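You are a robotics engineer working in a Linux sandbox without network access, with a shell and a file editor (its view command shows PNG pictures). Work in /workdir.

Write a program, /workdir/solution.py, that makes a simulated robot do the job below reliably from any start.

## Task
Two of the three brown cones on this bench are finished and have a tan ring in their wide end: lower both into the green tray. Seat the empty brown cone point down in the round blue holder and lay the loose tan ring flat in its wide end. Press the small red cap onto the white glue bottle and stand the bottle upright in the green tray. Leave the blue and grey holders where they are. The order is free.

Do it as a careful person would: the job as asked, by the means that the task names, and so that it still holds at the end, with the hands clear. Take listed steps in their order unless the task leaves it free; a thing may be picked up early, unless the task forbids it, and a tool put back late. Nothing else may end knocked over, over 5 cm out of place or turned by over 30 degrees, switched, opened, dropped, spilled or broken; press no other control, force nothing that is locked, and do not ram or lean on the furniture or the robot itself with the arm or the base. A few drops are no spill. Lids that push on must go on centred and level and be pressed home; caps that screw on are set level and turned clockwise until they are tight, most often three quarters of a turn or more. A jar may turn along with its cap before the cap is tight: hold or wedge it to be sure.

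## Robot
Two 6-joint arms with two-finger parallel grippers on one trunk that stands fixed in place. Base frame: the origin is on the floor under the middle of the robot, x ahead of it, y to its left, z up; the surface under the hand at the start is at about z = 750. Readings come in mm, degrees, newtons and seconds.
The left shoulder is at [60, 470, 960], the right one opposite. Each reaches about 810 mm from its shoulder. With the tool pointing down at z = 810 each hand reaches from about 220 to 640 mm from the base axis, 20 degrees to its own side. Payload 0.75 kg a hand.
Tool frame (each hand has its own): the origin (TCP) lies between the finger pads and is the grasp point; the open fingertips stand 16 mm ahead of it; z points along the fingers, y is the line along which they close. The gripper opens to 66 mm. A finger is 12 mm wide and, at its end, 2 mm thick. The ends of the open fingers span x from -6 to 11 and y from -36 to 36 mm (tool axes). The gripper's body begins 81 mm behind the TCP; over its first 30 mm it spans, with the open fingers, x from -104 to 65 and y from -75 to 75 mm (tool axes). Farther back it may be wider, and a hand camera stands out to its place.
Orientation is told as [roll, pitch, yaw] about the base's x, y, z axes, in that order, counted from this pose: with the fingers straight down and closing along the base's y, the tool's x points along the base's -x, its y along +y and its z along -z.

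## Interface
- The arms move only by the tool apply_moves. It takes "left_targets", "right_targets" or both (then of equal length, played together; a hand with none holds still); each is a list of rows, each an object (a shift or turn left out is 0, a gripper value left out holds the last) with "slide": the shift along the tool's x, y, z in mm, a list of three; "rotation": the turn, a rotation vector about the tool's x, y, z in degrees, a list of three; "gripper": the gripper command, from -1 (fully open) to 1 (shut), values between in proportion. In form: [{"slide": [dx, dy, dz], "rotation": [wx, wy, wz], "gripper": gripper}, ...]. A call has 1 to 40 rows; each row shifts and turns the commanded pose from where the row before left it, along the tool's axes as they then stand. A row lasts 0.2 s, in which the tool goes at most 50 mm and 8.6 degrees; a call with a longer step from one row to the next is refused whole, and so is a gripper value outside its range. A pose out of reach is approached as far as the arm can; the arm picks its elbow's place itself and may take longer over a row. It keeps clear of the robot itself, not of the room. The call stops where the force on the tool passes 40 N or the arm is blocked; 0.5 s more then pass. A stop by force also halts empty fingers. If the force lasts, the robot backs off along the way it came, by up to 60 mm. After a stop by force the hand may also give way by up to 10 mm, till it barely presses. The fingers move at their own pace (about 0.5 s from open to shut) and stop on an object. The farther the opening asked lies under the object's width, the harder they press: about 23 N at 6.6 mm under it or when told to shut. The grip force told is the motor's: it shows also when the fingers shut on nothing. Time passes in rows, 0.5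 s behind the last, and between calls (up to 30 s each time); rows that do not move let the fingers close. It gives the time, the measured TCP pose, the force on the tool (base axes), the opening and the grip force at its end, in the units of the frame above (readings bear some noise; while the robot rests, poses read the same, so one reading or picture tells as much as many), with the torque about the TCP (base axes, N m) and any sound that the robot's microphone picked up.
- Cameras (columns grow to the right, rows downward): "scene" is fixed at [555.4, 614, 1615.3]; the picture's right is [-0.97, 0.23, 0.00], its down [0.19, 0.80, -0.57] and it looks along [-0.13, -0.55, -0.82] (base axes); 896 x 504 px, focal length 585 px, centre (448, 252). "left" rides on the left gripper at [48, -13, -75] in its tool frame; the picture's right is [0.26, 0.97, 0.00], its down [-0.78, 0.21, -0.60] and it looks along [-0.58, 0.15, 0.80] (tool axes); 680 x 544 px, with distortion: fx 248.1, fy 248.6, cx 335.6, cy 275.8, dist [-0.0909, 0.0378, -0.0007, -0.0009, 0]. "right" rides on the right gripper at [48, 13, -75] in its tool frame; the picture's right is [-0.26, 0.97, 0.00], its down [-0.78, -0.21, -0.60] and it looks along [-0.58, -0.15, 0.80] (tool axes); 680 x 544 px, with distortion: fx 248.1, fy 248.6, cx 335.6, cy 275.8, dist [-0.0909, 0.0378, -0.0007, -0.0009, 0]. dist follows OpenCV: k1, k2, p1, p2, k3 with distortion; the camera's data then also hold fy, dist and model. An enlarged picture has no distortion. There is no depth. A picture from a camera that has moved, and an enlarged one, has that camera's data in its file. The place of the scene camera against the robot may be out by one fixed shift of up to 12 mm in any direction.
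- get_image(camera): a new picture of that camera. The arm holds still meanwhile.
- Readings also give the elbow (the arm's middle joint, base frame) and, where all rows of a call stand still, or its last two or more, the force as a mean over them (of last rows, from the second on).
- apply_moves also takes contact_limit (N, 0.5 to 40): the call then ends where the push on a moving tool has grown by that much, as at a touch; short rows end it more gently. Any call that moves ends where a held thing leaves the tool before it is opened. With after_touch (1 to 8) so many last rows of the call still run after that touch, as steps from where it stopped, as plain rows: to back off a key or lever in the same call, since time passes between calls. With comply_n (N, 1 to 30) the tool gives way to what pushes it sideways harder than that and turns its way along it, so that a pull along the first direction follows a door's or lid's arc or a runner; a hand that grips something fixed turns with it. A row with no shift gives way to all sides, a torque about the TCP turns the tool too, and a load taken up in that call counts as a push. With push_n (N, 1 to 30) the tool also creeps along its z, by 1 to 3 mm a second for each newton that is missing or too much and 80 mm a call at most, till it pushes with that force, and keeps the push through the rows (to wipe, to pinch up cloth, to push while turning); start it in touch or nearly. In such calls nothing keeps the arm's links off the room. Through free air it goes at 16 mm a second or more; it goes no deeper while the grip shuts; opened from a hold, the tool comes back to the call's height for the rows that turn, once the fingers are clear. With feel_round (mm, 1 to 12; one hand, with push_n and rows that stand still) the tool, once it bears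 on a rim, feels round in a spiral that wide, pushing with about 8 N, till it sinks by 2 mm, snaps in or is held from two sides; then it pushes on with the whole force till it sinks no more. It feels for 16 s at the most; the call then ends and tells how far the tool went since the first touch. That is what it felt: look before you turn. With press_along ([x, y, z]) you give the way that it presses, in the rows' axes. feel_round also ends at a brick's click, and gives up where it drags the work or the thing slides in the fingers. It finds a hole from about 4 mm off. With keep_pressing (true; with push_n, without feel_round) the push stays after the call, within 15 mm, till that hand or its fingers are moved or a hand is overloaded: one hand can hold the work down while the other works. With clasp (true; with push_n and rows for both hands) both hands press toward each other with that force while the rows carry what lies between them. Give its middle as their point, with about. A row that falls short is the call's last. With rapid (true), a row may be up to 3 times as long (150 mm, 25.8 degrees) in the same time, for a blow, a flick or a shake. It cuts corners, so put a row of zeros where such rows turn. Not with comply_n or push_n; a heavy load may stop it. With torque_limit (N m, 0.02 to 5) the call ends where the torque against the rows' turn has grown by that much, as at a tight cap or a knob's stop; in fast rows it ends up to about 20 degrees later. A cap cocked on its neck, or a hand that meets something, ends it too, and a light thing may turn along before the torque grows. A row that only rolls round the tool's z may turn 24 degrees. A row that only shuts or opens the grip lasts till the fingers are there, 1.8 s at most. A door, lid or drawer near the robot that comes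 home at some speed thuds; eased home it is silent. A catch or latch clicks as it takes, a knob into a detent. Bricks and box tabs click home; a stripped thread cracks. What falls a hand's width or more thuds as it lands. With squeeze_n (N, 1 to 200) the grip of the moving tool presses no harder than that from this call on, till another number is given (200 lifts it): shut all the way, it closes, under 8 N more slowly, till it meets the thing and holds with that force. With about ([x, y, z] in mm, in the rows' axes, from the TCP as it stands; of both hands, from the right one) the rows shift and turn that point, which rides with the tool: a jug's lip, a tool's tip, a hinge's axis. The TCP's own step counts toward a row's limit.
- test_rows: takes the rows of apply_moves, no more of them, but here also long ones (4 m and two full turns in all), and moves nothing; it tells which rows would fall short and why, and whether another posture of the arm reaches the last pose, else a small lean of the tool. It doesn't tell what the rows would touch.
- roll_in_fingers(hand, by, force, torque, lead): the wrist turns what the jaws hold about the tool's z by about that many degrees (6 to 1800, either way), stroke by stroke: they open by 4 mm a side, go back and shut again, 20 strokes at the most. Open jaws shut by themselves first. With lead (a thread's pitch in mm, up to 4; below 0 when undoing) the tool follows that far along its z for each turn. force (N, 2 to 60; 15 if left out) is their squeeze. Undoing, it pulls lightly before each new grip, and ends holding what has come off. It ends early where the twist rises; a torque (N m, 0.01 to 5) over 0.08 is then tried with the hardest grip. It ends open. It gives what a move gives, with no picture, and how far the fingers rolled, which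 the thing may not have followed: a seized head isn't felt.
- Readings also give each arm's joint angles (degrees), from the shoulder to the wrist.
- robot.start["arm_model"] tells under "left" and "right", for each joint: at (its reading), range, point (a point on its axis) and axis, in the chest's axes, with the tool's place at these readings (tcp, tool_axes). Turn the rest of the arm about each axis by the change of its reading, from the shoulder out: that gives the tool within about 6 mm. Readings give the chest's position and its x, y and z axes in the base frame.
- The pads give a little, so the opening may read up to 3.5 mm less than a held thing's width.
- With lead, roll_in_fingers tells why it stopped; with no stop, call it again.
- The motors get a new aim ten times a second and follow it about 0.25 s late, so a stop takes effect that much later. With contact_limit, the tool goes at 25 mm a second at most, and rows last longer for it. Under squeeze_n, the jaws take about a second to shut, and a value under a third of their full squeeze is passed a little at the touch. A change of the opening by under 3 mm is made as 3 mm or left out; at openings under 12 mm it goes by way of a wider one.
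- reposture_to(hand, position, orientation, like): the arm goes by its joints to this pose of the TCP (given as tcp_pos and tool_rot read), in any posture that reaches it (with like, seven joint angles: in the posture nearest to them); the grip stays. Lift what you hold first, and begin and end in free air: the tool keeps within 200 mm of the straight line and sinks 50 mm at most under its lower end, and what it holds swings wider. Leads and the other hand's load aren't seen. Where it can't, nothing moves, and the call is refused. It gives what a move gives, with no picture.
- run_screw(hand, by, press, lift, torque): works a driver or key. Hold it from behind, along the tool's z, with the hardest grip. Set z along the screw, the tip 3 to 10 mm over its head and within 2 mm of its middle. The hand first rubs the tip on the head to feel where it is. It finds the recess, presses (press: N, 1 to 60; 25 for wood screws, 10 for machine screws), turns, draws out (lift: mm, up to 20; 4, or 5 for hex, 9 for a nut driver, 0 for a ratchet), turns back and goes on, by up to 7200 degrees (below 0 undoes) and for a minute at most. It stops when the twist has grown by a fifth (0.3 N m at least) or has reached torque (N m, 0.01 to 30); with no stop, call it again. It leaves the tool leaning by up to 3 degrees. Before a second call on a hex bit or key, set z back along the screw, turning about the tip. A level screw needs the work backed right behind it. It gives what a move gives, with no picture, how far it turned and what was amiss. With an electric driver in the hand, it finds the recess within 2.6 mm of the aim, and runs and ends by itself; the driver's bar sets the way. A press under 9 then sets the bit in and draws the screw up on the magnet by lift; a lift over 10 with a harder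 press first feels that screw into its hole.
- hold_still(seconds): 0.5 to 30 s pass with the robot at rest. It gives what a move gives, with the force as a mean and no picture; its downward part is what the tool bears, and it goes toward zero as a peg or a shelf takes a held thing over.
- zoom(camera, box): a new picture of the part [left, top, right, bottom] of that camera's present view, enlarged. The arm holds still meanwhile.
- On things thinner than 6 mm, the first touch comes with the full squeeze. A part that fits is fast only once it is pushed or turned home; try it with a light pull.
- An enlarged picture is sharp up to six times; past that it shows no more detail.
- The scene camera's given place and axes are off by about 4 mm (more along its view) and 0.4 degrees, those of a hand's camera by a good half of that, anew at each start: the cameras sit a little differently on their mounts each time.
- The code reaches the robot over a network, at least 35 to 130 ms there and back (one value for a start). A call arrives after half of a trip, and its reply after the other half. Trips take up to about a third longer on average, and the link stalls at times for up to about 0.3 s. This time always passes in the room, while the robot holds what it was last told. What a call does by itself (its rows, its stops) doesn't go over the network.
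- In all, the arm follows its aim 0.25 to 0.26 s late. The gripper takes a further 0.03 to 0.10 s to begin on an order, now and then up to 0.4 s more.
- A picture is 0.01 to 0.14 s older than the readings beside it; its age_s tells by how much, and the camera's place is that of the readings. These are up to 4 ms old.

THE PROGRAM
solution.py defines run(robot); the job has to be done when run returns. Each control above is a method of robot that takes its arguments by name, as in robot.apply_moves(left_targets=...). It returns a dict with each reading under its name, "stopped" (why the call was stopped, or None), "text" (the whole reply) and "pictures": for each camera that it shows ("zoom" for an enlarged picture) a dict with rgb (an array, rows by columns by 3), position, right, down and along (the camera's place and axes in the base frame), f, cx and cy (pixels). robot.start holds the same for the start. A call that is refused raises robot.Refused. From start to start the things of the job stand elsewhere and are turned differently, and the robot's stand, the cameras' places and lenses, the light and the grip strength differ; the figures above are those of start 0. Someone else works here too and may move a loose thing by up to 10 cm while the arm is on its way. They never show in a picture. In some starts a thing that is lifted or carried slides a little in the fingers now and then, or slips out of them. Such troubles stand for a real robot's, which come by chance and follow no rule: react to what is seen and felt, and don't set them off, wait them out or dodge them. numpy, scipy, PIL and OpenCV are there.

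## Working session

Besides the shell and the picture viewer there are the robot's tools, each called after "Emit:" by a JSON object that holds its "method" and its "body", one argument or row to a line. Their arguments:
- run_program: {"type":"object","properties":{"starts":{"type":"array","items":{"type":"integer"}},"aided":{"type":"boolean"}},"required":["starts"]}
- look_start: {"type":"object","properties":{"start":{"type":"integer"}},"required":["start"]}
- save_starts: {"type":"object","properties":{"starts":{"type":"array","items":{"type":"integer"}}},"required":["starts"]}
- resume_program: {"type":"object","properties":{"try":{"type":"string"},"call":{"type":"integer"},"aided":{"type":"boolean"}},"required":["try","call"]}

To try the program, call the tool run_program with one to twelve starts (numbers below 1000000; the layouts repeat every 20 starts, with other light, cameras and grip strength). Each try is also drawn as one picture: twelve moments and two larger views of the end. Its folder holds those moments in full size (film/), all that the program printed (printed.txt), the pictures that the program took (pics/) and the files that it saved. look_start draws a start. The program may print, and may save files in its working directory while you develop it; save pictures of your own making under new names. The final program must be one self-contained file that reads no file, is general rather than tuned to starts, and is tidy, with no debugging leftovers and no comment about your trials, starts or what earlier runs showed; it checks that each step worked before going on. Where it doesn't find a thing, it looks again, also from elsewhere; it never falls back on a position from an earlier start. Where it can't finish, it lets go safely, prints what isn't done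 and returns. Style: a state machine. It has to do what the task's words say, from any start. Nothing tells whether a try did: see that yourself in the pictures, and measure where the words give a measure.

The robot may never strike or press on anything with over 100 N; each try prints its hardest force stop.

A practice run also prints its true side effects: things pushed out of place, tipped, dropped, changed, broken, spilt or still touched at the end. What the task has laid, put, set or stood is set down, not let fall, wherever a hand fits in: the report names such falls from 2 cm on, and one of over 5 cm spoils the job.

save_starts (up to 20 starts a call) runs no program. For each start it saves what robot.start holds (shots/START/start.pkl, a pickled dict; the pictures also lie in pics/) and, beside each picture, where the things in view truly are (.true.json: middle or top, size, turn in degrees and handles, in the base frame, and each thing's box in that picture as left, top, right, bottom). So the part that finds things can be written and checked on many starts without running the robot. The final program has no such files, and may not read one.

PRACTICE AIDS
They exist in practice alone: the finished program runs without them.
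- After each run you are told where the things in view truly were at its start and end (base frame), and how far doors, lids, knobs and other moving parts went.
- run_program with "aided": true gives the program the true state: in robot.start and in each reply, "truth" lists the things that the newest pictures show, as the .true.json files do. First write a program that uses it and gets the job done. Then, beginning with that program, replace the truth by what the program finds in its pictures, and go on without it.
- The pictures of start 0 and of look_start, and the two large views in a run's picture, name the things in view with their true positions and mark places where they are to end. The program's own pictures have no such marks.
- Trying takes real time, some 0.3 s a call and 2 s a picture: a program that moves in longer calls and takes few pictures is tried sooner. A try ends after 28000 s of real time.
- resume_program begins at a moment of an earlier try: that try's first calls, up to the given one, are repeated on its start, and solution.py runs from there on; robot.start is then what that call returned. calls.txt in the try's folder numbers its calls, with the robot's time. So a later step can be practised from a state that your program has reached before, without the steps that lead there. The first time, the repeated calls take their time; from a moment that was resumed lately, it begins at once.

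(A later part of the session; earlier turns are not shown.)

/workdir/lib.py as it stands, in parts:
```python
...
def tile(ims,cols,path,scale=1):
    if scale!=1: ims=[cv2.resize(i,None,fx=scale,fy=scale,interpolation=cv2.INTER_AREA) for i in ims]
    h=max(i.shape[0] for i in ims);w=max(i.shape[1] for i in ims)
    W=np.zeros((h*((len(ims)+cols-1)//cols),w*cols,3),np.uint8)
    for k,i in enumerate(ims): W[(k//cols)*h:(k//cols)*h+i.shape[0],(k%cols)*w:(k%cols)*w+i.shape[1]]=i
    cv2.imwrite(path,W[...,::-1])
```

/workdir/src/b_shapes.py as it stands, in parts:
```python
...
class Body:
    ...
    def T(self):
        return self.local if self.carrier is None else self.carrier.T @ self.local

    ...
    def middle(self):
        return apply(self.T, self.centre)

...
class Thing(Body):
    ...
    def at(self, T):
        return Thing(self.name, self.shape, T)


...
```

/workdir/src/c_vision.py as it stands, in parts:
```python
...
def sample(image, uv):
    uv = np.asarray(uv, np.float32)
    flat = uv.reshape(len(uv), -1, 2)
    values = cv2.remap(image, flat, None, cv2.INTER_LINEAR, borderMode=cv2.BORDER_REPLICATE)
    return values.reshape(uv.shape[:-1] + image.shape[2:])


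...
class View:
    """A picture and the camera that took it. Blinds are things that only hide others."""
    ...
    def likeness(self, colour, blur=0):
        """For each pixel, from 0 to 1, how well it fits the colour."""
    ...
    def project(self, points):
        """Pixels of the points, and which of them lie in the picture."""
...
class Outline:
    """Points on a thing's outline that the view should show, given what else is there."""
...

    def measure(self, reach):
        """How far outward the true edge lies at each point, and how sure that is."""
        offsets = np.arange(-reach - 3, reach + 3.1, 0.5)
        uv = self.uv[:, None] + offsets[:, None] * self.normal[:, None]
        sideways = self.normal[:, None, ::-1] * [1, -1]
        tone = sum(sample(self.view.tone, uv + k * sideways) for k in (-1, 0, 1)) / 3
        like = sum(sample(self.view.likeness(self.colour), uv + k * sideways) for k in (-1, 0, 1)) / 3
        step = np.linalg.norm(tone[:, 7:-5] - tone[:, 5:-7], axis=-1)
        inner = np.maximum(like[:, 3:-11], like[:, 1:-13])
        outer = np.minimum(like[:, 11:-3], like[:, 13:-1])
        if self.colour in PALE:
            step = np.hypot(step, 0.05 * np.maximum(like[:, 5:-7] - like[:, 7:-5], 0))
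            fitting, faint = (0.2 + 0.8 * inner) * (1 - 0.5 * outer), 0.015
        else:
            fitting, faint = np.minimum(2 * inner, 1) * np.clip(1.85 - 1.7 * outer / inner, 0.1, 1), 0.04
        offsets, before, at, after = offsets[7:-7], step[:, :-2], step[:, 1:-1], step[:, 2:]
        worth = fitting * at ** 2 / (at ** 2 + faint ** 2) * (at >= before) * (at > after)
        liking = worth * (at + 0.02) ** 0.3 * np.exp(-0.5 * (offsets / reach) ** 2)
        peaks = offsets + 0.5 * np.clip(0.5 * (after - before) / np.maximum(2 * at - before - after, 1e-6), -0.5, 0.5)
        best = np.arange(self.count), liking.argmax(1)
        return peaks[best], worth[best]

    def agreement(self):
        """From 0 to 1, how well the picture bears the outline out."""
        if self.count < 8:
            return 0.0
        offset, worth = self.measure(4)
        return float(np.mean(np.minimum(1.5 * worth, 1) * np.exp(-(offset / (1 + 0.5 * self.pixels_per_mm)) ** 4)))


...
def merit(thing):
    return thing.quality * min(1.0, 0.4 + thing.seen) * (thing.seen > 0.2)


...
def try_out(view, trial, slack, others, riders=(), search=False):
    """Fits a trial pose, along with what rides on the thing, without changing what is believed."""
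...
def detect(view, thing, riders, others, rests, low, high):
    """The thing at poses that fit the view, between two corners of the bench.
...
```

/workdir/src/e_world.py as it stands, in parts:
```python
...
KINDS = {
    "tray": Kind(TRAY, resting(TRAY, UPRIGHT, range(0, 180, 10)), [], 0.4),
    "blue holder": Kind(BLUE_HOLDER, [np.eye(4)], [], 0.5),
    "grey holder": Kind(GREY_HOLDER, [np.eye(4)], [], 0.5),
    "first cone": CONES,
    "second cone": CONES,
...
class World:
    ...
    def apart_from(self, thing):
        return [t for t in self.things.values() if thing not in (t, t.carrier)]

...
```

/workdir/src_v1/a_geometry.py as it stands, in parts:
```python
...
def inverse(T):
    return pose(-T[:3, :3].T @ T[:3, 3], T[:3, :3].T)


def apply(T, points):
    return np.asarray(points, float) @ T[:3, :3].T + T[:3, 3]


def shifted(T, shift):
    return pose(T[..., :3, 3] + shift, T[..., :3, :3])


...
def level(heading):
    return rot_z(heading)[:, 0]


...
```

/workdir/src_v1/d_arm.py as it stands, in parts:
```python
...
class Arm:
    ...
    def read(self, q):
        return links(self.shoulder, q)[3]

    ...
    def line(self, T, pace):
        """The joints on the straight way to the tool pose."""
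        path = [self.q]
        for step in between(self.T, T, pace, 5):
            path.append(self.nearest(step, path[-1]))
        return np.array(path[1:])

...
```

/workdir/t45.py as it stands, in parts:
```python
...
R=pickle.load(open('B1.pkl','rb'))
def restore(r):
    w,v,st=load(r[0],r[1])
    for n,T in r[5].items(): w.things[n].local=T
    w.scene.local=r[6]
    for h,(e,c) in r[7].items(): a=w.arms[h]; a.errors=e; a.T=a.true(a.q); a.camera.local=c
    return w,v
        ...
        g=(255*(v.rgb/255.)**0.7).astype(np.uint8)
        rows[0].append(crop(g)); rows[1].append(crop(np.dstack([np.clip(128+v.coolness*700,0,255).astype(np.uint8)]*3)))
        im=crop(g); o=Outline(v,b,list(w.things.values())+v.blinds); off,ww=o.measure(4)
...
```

View /workdir/pics/m.png

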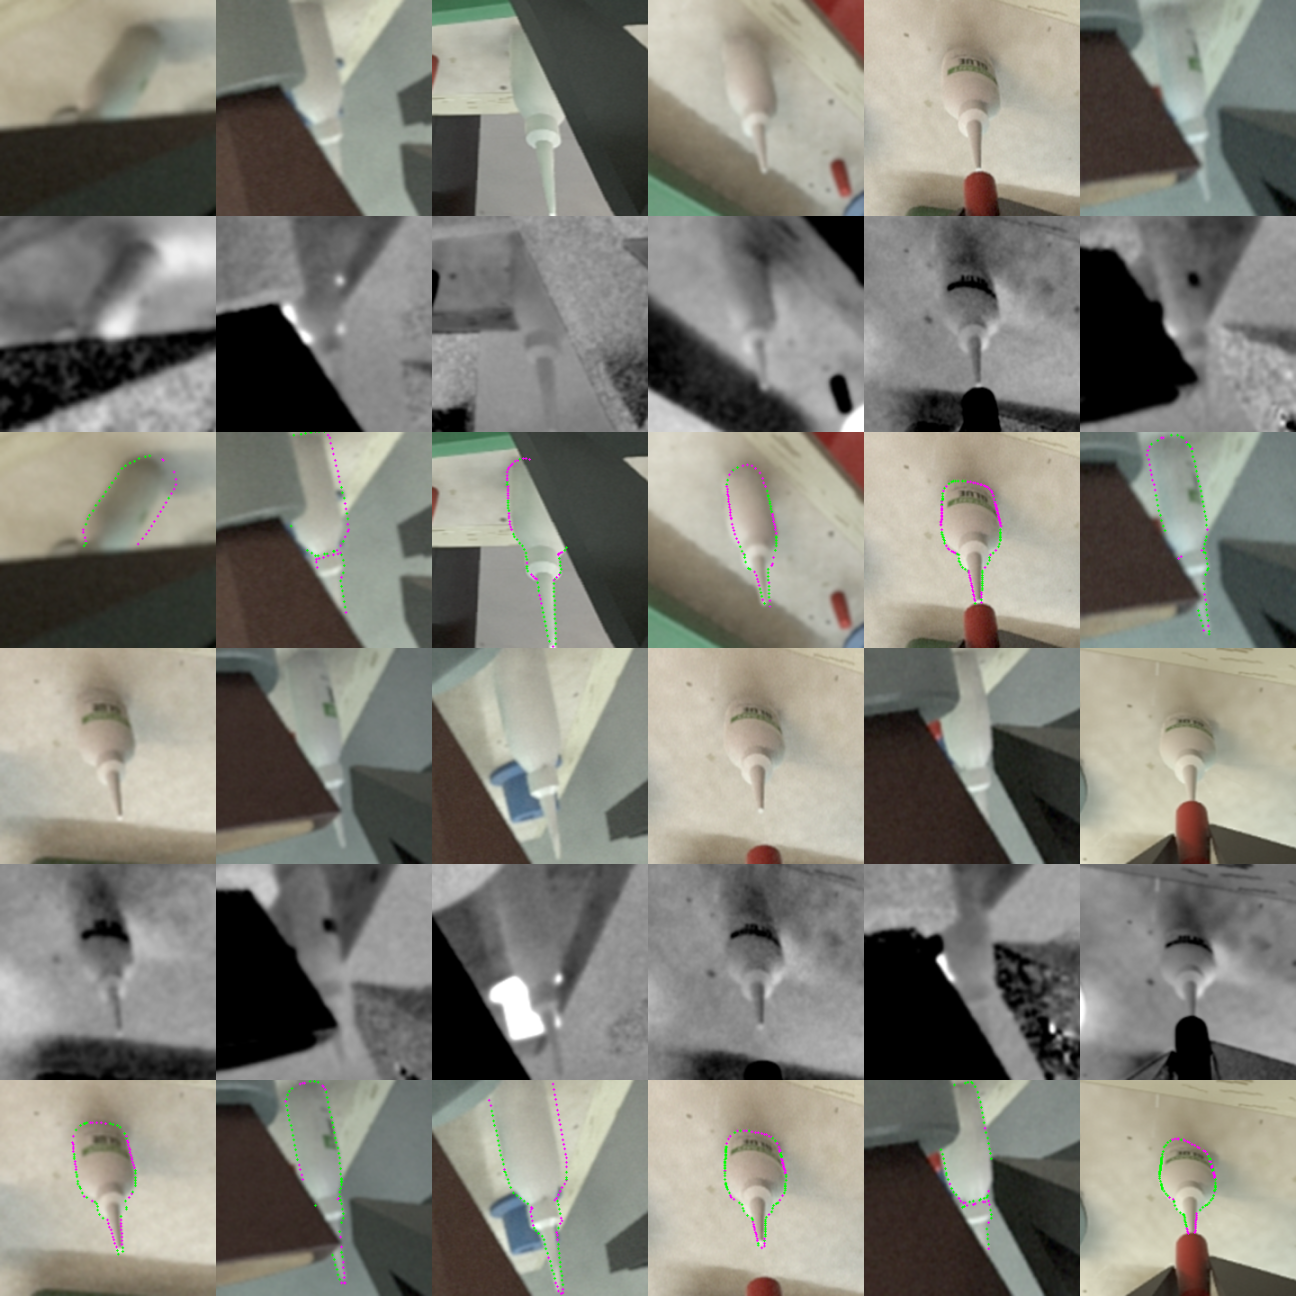

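```bash
cd /workdir && cat > t46.py <<'E'
from t45 import *
def rel(v):
    pale=v.likeness('bench'); out=[]
    for f in v.features:
        s=[cv2.blur(cv2.blur(im,(121,121)),(121,121)) for im in (f*pale,pale)]; o=(f*pale).sum()/(pale.sum()+1)
        out.append(cv2.GaussianBlur(f,(0,0),0.8)-(s[0]+0.2*o)/(s[1]+0.2))
    return np.dstack(out)
D={k:[] for k in ('hin','hout','sin','sout','hb','sb')}
for r in R:
    w,v=restore(r); b=w.things['bottle']; o=Outline(v,b,list(w.things.values())+v.blinds); F=rel(v); c='s' if r[2]=='scene' else 'h'
    big=apply(inverse(b.T),o.points)[:,2]<72
    i=sample(F,o.uv[big]-2.5*o.normal[big]) if big.any() else np.zeros((0,3)); D[c+'in'].append(i)
    u=o.uv+3*o.normal; x=sample(F,u); D[c+'out'].append(x[sample(v.likeness('bench'),u)>0.5])
    p=np.random.default_rng(0).uniform([330,-400,750],[750,400,750],(200,3)); u,ins=v.project(p)
    if ins.sum()>1: u=u[ins]; D[c+'b'].append(sample(F,u)[sample(v.likeness('bench'),u)>0.5])
D={k:np.vstack(x) for k,x in D.items()}; pickle.dump(D,open('B2.pkl','wb'))
ims=[]
for c in 'hs':
    Hs=[np.histogram2d(D[c+k][:,1],D[c+k][:,0],bins=60,range=[[-.15,.15]]*2)[0] for k in ('in','out','b')]
    Hs=[cv2.GaussianBlur(h,(0,0),0.8)/h.sum() for h in Hs]
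    im=np.dstack([np.clip((h/0.008)**0.5,0,1) for h in Hs]); im=cv2.resize((255*im[::-1]).astype(np.uint8),(480,480),interpolation=cv2.INTER_NEAREST)
    for t in range(0,481,80): cv2.line(im,(t,0),(t,480),(90,90,90),1); cv2.line(im,(0,t),(480,t),(90,90,90),1)
    ims.append(im)
    for k in ('in','out','b'): print(c,k,np.percentile(D[c+k],[10,50,90],axis=0).T.round(3).tolist())
tile(ims,2,'pics/m.png')
E
timeout 570 python t46.py
```

```text
h in [[-0.067, -0.003, 0.048], [-0.034, 0.012, 0.05], [-0.301, 0.08, 0.39]]
h out [[-0.03, 0.005, 0.041], [-0.052, 0.003, 0.036], [-0.296, 0.032, 0.299]]
h b [[-0.03, 0.004, 0.037], [-0.038, 0.008, 0.039], [-0.386, 0.151, 0.388]]
s in [[-0.107, -0.045, 0.023], [-0.032, 0.008, 0.046], [-0.417, -0.028, 0.235]]
s out [[-0.013, 0.016, 0.044], [-0.058, -0.012, 0.023], [-0.348, 0.053, 0.22]]
s b [[-0.032, -0.0, 0.024], [-0.039, 0.002, 0.023], [-0.201, 0.099, 0.231]]
```

View /workdir/pics/m.png

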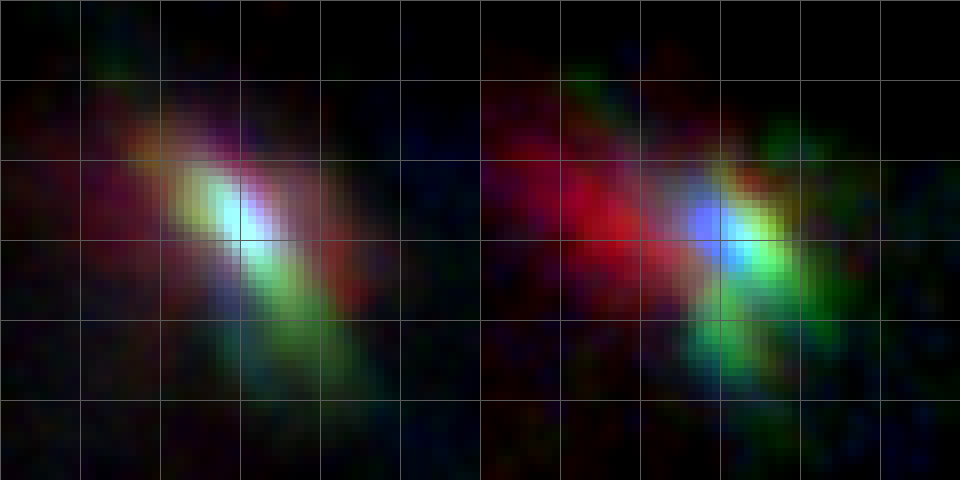

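```bash
cd /workdir && cat > t47.py <<'E'
from t45 import *
import multiprocessing as mp, inspect, textwrap
SRC=open('src/c_vision.py').read()
def variant(gain,floor,bias=0.01):
    def coolness(self):
        pale=self.likeness('bench'); W=cv2.blur(cv2.blur(pale,(121,121)),(121,121))+0.2; out=[]
        for f in self.features[:2]:
            out.append(cv2.GaussianBlur(f,(0,0),0.8)-(cv2.blur(cv2.blur(f*pale,(121,121)),(121,121))+0.2*(f*pale).sum()/(pale.sum()+1))/W)
        r,b=out; return np.maximum(b-0.5*r,gain*np.abs(0.8*r+0.6*b)-bias) if gain else b-0.5*r
    View.coolness=functools.cached_property(coolness); View.coolness.__set_name__(View,'coolness')
    i=SRC.index('    def measure('); j=SRC.index('    def agreement'); ns={}
    exec(textwrap.dedent(SRC[i:j]).replace('(0.2 + 0.8 * inner)','(%f + %f * inner)'%(floor,1-floor)),globals(),ns); Outline.measure=ns['measure']
VAR=eval(sys.argv[1])
def one(r):
    w,v=restore(r); b=w.things['bottle']; oth=w.apart_from(b); out=[]
    for var in VAR:
        variant(*var); v.maps={}; v.__dict__.pop('coolness',None)
        pos=try_out(v,b.at(b.T),[3,3,.5,.5,.5,8],oth)
        rng=np.random.default_rng(r[1]); neg=[]
        for _ in range(4):
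            x=try_out(v,b.at(shifted(b.T,rng.uniform(45,110)*level(rng.uniform(0,360)))),[3,3,.5,.5,.5,8],oth+[b])
            if x.seen>0.5: neg.append(x.quality)
        D=list(detect(v,b,[],oth,KINDS['bottle'].usual,b.middle[:2]-200,b.middle[:2]+200))
        D=[x for x in D if x.seen>0.35]
        good=max([merit(x) for x in D if np.linalg.norm(x.middle-b.middle)<12],default=0); bad=max([merit(x) for x in D if np.linalg.norm(x.middle-b.middle)>25],default=0)
        out.append((pos.quality,neg,good,bad))
    return r[2]=='scene',out
with mp.Pool(2) as p: X=p.map(one,R[::3])
for sc in (False,True):
    for k,var in enumerate(VAR):
        Y=[o[k] for s,o in X if s==sc]; pos=[y[0] for y in Y]; neg=sum((y[1] for y in Y),[]); good=np.array([y[2] for y in Y]); bad=np.array([y[3] for y in Y])
        print('scene' if sc else 'hand ',var,'pos',np.percentile(pos,[0,5,25,50]),'neg',np.percentile(neg,[50,90,97,100]),'found',np.percentile(good,[10,25,50]),'false',np.percentile(bad,[50,90,100]),'win %.2f'%np.mean((good>0.45)&(good>bad)))
E
timeout 570 python t47.py "[(0,.2),(2,.2),(3,.2,.02),(2,.3),(0,.35)]"
```

```text
hand  (0, 0.2) pos [0.24 0.31 0.42 0.51] neg [0.1  0.17 0.22 0.3 ] found [0.   0.   0.44] false [0.32 0.46 0.67] win 0.47
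hand  (2, 0.2) pos [0.48 0.55 0.63 0.7 ] neg [0.14 0.24 0.3  0.45] found [0.   0.57 0.7 ] false [0.46 0.62 0.73] win 0.78
hand  (3, 0.2, 0.02) pos [0.49 0.56 0.65 0.71] neg [0.15 0.25 0.31 0.46] found [0.   0.51 0.69] false [0.46 0.62 0.75] win 0.72
hand  (2, 0.3) pos [0.52 0.58 0.65 0.71] neg [0.16 0.27 0.31 0.46] found [0.   0.57 0.71] false [0.47 0.62 0.74] win 0.78
hand  (0, 0.35) pos [0.32 0.41 0.53 0.58] neg [0.15 0.23 0.27 0.33] found [0.   0.   0.53] false [0.35 0.51 0.71] win 0.57
scene (0, 0.2) pos [0.45 0.49 0.57 0.69] neg [0.07 0.11 0.14 0.27] found [0.39 0.59 0.69] false [0.3  0.43 0.55] win 0.89
scene (2, 0.2) pos [0.58 0.63 0.76 0.82] neg [0.12 0.2  0.25 0.29] found [0.66 0.77 0.82] false [0.33 0.48 0.56] win 0.97
scene (3, 0.2, 0.02) pos [0.58 0.62 0.77 0.81] neg [0.13 0.22 0.27 0.29] found [0.55 0.74 0.81] false [0.33 0.47 0.52] win 0.95
scene (2, 0.3) pos [0.61 0.65 0.78 0.83] neg [0.14 0.22 0.27 0.3 ] found [0.66 0.77 0.84] false [0.34 0.49 0.57] win 0.97
scene (0, 0.35) pos [0.55 0.6  0.69 0.76] neg [0.12 0.18 0.2  0.3 ] found [0.46 0.66 0.76] false [0.33 0.46 0.57] win 0.89
```

```bash
cd /workdir; wc -l src/*.py; cat build.py; cat ed.py
```

```text
  122 src/a_geometry.py
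  239 src/b_shapes.py
  387 src/c_vision.py
  254 src/d_arm.py
  311 src/e_world.py
  292 src/f_plan.py
  382 src/g_job.py
 1987 total
import sys,glob,ast
dev=sys.argv[1:] 
src='\n\n\n'.join(open(f).read().strip('\n') for f in sorted(glob.glob('/workdir/src/[a-y]_*.py')))
src=src.rstrip('\n')+'\n'
if dev:
    src="import os\nos.environ['OPENBLAS_NUM_THREADS']='1'\n"+src+'\n'+open('/workdir/watchdog.txt').read().replace('LIMIT',dev[0])+''.join(open(f).read() for f in dev[1:])
ast.parse(src); open('/workdir/solution.py','w').write(src); print(len(src.split('\n')),'lines')
def sub(f,a,b,n=1):
    f='/workdir/'+f; s=open(f).read(); assert s.count(a)==n,(f,a,s.count(a)); open(f,'w').write(s.replace(a,b))
def cut(f,a,b,new):
    f='/workdir/'+f; s=open(f).read(); i=s.index(a); j=s.index(b,i) if b else len(s); open(f,'w').write(s[:i]+new+s[j:])
```

```bash
cd /workdir; cat src/a_geometry.py src/b_shapes.py
```

```text
"""Packs two finished cones and a capped glue bottle into a tray, and sets up the next cone with its ring.

Every thing on the bench is modelled as a few convex parts. Each picture is used to fit their outlines
to its edges, which corrects the poses of the things together with the errors of the cameras and of
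the soft arms. Grips and places are chosen by what the arms can reach with room to spare. The state
machine (class Job, at the end) moves one thing at a time:

    survey -> choose -> approach -> grip -> carry -> lower -> [thread -> press] -> release -> check

and then chooses again. Any trouble leads to recover, and from there to another look at the bench.
"""

import collections
import contextlib
import functools
import heapq
import itertools
import re

import cv2
import numpy as np
from scipy.spatial import ConvexHull, cKDTree
from scipy.spatial.transform import Rotation

# ---------------------------------------------------------------- geometry
# Lengths are in mm and angles in degrees. A pose is a 4 x 4 matrix.

BENCH_Z = 750.0
UP = np.array([0.0, 0.0, 1.0])
FINGERS_DOWN = np.diag([-1.0, 1.0, -1.0])


def unit(v):
    return v / np.maximum(np.linalg.norm(v, axis=-1, keepdims=True), 1e-12)


def wrap(angle, period=360.0):
    return (angle + period / 2) % period - period / 2


def rot(axis, angle):
    """The turn about axis 0, 1 or 2; a stack of turns for an array of angles."""
    a, b = (axis + 1) % 3, (axis + 2) % 3
    R = np.zeros(np.shape(angle) + (3, 3))
    R[..., axis, axis] = 1
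    R[..., a, a] = R[..., b, b] = np.cos(np.radians(angle))
    R[..., b, a] = np.sin(np.radians(angle))
    R[..., a, b] = -R[..., b, a]
    return R


rot_x, rot_y, rot_z = (functools.partial(rot, axis) for axis in range(3))


def from_rotvec(v):
    return cv2.Rodrigues(np.radians(np.asarray(v, float)))[0]


def to_rotvec(R):
    return Rotation.from_matrix(R).as_rotvec(degrees=True)


def pose(position=(0, 0, 0), R=np.eye(3)):
    T = np.zeros(np.broadcast_shapes(np.shape(position)[:-1], R.shape[:-2]) + (4, 4))
    T[..., :3, :3], T[..., :3, 3], T[..., 3, 3] = R, position, 1
    return T


def inverse(T):
    return pose(-T[:3, :3].T @ T[:3, 3], T[:3, :3].T)


def apply(T, points):
    return np.asarray(points, float) @ T[:3, :3].T + T[:3, 3]


def shifted(T, shift):
    return pose(T[..., :3, 3] + shift, T[..., :3, :3])


def nudged(T, step, pivot=None):
    """T shifted by step[:3] and turned by the rotation vector step[3:] about the pivot."""
    pivot = T[:3, 3] if pivot is None else pivot
    R = from_rotvec(step[3:])
    return pose(pivot + R @ (T[:3, 3] - pivot) + step[:3], R @ T[:3, :3])


def difference(A, B):
    """The shift and rotation vector that take pose B to pose A."""
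    return np.r_[A[:3, 3] - B[:3, 3], to_rotvec(A[:3, :3] @ B[:3, :3].T)]


def lever(pivot, axes=np.eye(3)):
    """Turns a small nudge about the pivot, given in these axes, into one about the base's origin."""
    return np.block([[axes, np.radians(np.cross(pivot, axes.T).T)], [np.zeros((3, 3)), axes]])


def between(A, B, mm, degrees):
    """Poses on the straight way from A (left out) to B, in steps no longer than those given."""
    d = difference(B, A)
    n = max(1, int(np.ceil(max(np.linalg.norm(d[:3]) / mm, np.linalg.norm(d[3:]) / degrees))))
    return [nudged(A, d * k / n) for k in range(1, n + 1)]


def bearing(v):
    return np.degrees(np.arctan2(v[1], v[0]))


def tilt(T):
    """How far the pose's z axis leans from the vertical."""
    return np.degrees(np.arccos(np.clip(T[2, 2], -1, 1)))


def level(heading):
    return rot_z(heading)[:, 0]


def aim(heading, dip):
    """Tool axes with the jaws level and the fingers pointing along the heading, dip below level."""
    return rot_z(heading) @ rot_y(dip - 90) @ FINGERS_DOWN


# ---------------------------------------------------------------- shapes
# Each thing is a few convex parts, with its origin under its middle and z along its axis.


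class Part:
    """A convex body."""

    def __init__(self, *loops):
        self.points = np.vstack(loops).astype(float)
        hull = ConvexHull(self.points)
        self.faces = self.points[hull.simplices]
        self.planes = np.unique(hull.equations.round(5), axis=0)
        self.centre = (self.points.max(0) + self.points.min(0)) / 2
        self.radius = np.linalg.norm(self.points - self.centre, axis=1).max()
        ends, sides = [], []
        for face, others in enumerate(hull.neighbors):
            for corner, other in enumerate(others):
                if other > face and hull.equations[face, :3] @ hull.equations[other, :3] < 1 - 1e-7:
                    ends.append(self.points[np.delete(hull.simplices[face], corner)])
                    sides.append(hull.equations[[face, other]])
        self.ends, self.sides = np.array(ends), np.array(sides)

    def outline(self, eye):
        """The edges that bound the part as seen from the eye, and their outward directions."""
        facing = self.sides[..., :3] @ eye + self.sides[..., 3] > 0
        ends = self.ends[facing[:, 0] != facing[:, 1]]
        out = unit(np.cross(ends[:, 0] - eye, ends[:, 1] - eye))
        return ends, out * np.sign(((ends[:, 0] - self.centre) * out).sum(1))[:, None]

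    def entry(self, eye, rays):
        """Where each ray from the eye enters the part, in ray lengths; infinite if it misses."""
        result = np.full(len(rays), np.inf)
        way = self.centre - eye
        near = way @ way - np.maximum(unit(rays) @ way, 0) ** 2 < self.radius ** 2
        if near.any():
            rate = rays[near] @ self.planes[:, :3].T
            rate[np.abs(rate) < 1e-9] = 1e-9
            t = -(self.planes[:, :3] @ eye + self.planes[:, 3]) / rate
            first, last = np.where(rate < 0, t, 0).max(1), np.where(rate > 0, t, np.inf).min(1)
            result[near] = np.where(first < last, first, np.inf)
        return result

    def depths(self, points):
        """A lower bound of each point's distance from the part; negative inside it."""
        return (points @ self.planes[:, :3].T + self.planes[:, 3]).max(-1)

    def gap(self, points, enough):
        """The distance to the nearest point, counted no farther than enough."""
        near = points[((points - self.centre) ** 2).sum(1) < (self.radius + enough) ** 2]
        return self.depths(near).min(initial=enough)

    def skin(self, spacing, lids=True):
        """Points all over the surface; without lids, the level faces are left out."""
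        found = []
        for face in self.faces:
            if lids or np.ptp(face[:, 2]) > 1e-6:
                n = int(np.linalg.norm(face - np.roll(face, 1, axis=0), axis=1).max() / spacing) + 1
                a, b = np.triu_indices(n + 1)
                found.append(np.c_[a, b - a, n - b] @ face / n)
        found = np.vstack(found)
        return found[np.unique((found / spacing).round(), axis=0, return_index=True)[1]]


def loop(radius, z, n=24):
    a = np.arange(n) * 2 * np.pi / n
    return np.c_[radius * np.cos(a), radius * np.sin(a), np.full(n, float(z))]


def rounded(half_x, half_y, corner, z):
    return np.array([np.array([sx * (half_x - corner), sy * (half_y - corner), z]) + corner * level(start + a)
                     for sx, sy, start in ((1, 1, 0), (-1, 1, 90), (-1, -1, 180), (1, -1, 270))
                     for a in (0, 22.5, 45, 67.5, 90)])


def bulged(corner, flat, corner_z, flat_z):
    """A hexagon whose sides bow a little."""
    corners = loop(corner, corner_z, 6)
    points = []
    for k, t in itertools.product(range(6), (0, 0.25, 0.5, 0.75)):
        bow = (flat - corner * np.cos(np.pi / 6)) * level(60 * k + 30) + (flat_z - corner_z) * UP
        points.append((1 - t) * corners[k] + t * corners[(k + 1) % 6] + 4 * t * (1 - t) * bow)
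    return np.array(points)


def box(xs, ys, zs):
    return np.array(list(itertools.product(xs, ys, zs)), float)


class Shape:
    """Convex parts of one colour; they may have a hole through them or a hollow open at the top.

    If there is a rim, it alone gives the outline; if there are walls, they alone are in the way.
    """

    def __init__(self, colour, parts, hole=(), hollow=None, rim=None, walls=None):
        self.colour, self.parts, self.hole, self.hollow, self.walls = colour, parts, hole, hollow, walls
        self.outlined = [rim] if rim else parts
        self.points = np.vstack([part.points for part in parts])
        self.corners = self.points[::1 + len(self.points) // 30]
        self.height = self.points[:, 2].max()
        self.centre = (self.points.max(0) + self.points.min(0)) / 2
        self.radius = np.linalg.norm(self.points - self.centre, axis=1).max()

    def cloud(self):
        if self.walls:
            return np.vstack([wall.skin(8, lids=False) for wall in self.walls])
        return np.vstack([part.skin(6) for part in self.parts])

    def hides(self, eye, points, limit):
        """Which lines of sight meet the shape within limit times the way to their point."""
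        hidden = np.any([part.entry(eye, points - eye) < limit for part in self.parts], axis=0)
        if self.hollow and hidden.any():
            entry = np.minimum(self.hollow.entry(eye, points - eye), 2)
            from_above = eye[2] + entry * (points[:, 2] - eye[2]) > self.height - 0.1
            hidden &= ~(from_above & (self.hollow.depths(points) < 3))
        return hidden


HOLDER_PARTS = [Part(loop(39.8, 0, 32), loop(39.8, 6, 32)), Part(loop(28.5, 6, 32), loop(27.5, 50, 32))]
RING_RIM = bulged(32.2, 29.4, 15.2, 14.7)
TRAY_FLOOR = np.array([114.0, 139.0, 4.0])

BLUE_HOLDER = Shape("blue", HOLDER_PARTS)
GREY_HOLDER = Shape("grey", HOLDER_PARTS)
HOLDERS = (BLUE_HOLDER, GREY_HOLDER)
CONE = Shape("brown", [Part(loop(2.3, 0, 6), loop(39.9, 97.4, 6))], hollow=Part(loop(15, 40, 6), loop(37, 97.4, 6)))
RING = Shape("tan", [Part(RING_RIM, RING_RIM - 1.5 * UP, loop(16, 0))], hole=(loop(7.7, 0), loop(7.7, 2.5)))
CAP = Shape("red", [Part(loop(6.15, 0), loop(6.0, 12), loop(4.8, 31.2), loop(3.1, 33.5))])
BOTTLE = Shape("white", [
    Part(rounded(15.3, 9.5, 9, 0), rounded(16.8, 11, 10.5, 3), rounded(16.8, 11, 10.5, 42),
         rounded(15.3, 9.8, 9.5, 52), loop(6.8, 61, 16)),
    Part(loop(7.6, 63, 16), loop(7.6, 72, 16), loop(3.8, 77, 16)),
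    Part(loop(3.8, 77, 12), loop(1.2, 108, 12))])
TRAY = Shape("green", [Part(rounded(129.8, 154.8, 20, 49.2), rounded(129.8, 154.8, 20, 44.9)),
                       Part(rounded(113, 142.7, 12, 0), rounded(117, 146.7, 12, 44.9))],
             hollow=Part(rounded(114, 139, 5, 0), rounded(116, 141, 5, 49.2)),
             rim=Part(rounded(129.8, 154.8, 20, 49.2), rounded(129.8, 154.8, 20, 48.7)),
             walls=[Part(rounded(*half, 5, 0), rounded(*half, 5, 50)) for half in (TRAY_FLOOR[:2], (129, 154))])

# The hand, in the tool frame. A finger is given from its pad outward.
BLADE_POINTS = np.vstack([box((-0.7, 9.0), (0, 1.6), (16.3,)),
                          [[-16.5, 4.1, -30], [21.4, 4.1, -30], [17.6, 24, -30], [-8, 24, -30]]])
KNUCKLE_POINTS = np.vstack([[[-15.5, 3, -26], [21.5, 3, -26], [20, 24, -26], [20, 42, -36]],
                            box((31,), (3, 42), (-42,)), box((-26, 35), (3, 42), (-54, -81))])
BLADES = {side: Shape("black", [Part(BLADE_POINTS * [1, side, 1])]) for side in (1, -1)}
KNUCKLES = {side: Shape("black", [Part(KNUCKLE_POINTS * [1, side, 1])]) for side in (1, -1)}
PALM = Shape("black", [Part(box((-36, 15), (-75, 75), (-66, -125))),
                       Part(box((-106, -36), (-26, 26), (-72, -135)))])
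WRIST = Shape("black", [Part(box((15, 68), (-40, 40), (-64, -111))),
                        Part(box((15, 36), (-75, 75), (-76, -125))),
                        Part(box((-35, 35), (-45, 45), (-111, -235)))])
LINK = Shape("black", [Part(box((-45, 45), (-50, 50), (-40, 340)))])
PLATFORM = Part(box((-300, 195), (-600, 600), (780, 838)))


class Body:
    """Something with an uncertain pose: on its own, or riding on a carrier."""

    centre = np.zeros(3)

    def __init__(self, local, carrier=None):
        self.local, self.carrier = local, carrier

    @property
    def T(self):
        return self.local if self.carrier is None else self.carrier.T @ self.local

    @property
    def position(self):
        return self.T[:3, 3]

    @property
    def middle(self):
        return apply(self.T, self.centre)

    def ride(self, carrier):
        self.local = self.T if carrier is None else inverse(carrier.T) @ self.T
        self.carrier = carrier

    def levers(self):
        """How the pose moves with a correction of this body and of each of its carriers."""
        if self.carrier is None:
            return {self: lever(self.middle)}
        return {self: lever(self.middle, self.carrier.T[:3, :3]), **self.carrier.levers()}

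    def correct(self, step):
        self.local = nudged(self.local, step, apply(self.local, self.centre))


class Thing(Body):
    """A shape at a pose.

    seen is the share of its outline in the last view and quality how well that fitted. witnesses
    tells, for each viewpoint, how well the pose was borne out from there.
    """

    def __init__(self, name, shape, local, carrier=None):
        super().__init__(local, carrier)
        self.name, self.shape, self.centre = name, shape, shape.centre
        self.seen, self.quality, self.witnesses = 0.0, 0.0, {}
        self.handled, self.tan_seen = False, []

    @property
    def trust(self):
        """Over 0 if the pose is likely right; it takes two witnesses to reach 1."""
        return sum(min(weight, 0.9) for weight in self.witnesses.values())

    def at(self, T):
        return Thing(self.name, self.shape, T)


class Belief:
    """One covariance for the errors of all cameras, arms and things."""

    def __init__(self):
        self.covariance = np.zeros((0, 0))
        self.spans = {}

    def restart(self, owner, slack):
        if owner not in self.spans:
            self.spans[owner] = slice(len(self.covariance), len(self.covariance) + len(slack))
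            self.covariance = np.pad(self.covariance, (0, len(slack)))
        self.covariance[self.spans[owner], :] = self.covariance[:, self.spans[owner]] = 0
        self.loosen(owner, slack)

    def loosen(self, owner, slack):
        self.covariance[self.spans[owner], self.spans[owner]] += np.diag(np.square(slack) + 1e-6)

    def levers(self, body):
        matrix = np.zeros((6, len(self.covariance)))
        for owner, part in body.levers().items():
            if owner in self.spans:
                matrix[:, self.spans[owner]] = part
        return matrix

    def correct(self, step):
        for owner, span in self.spans.items():
            owner.correct(step[span])
```

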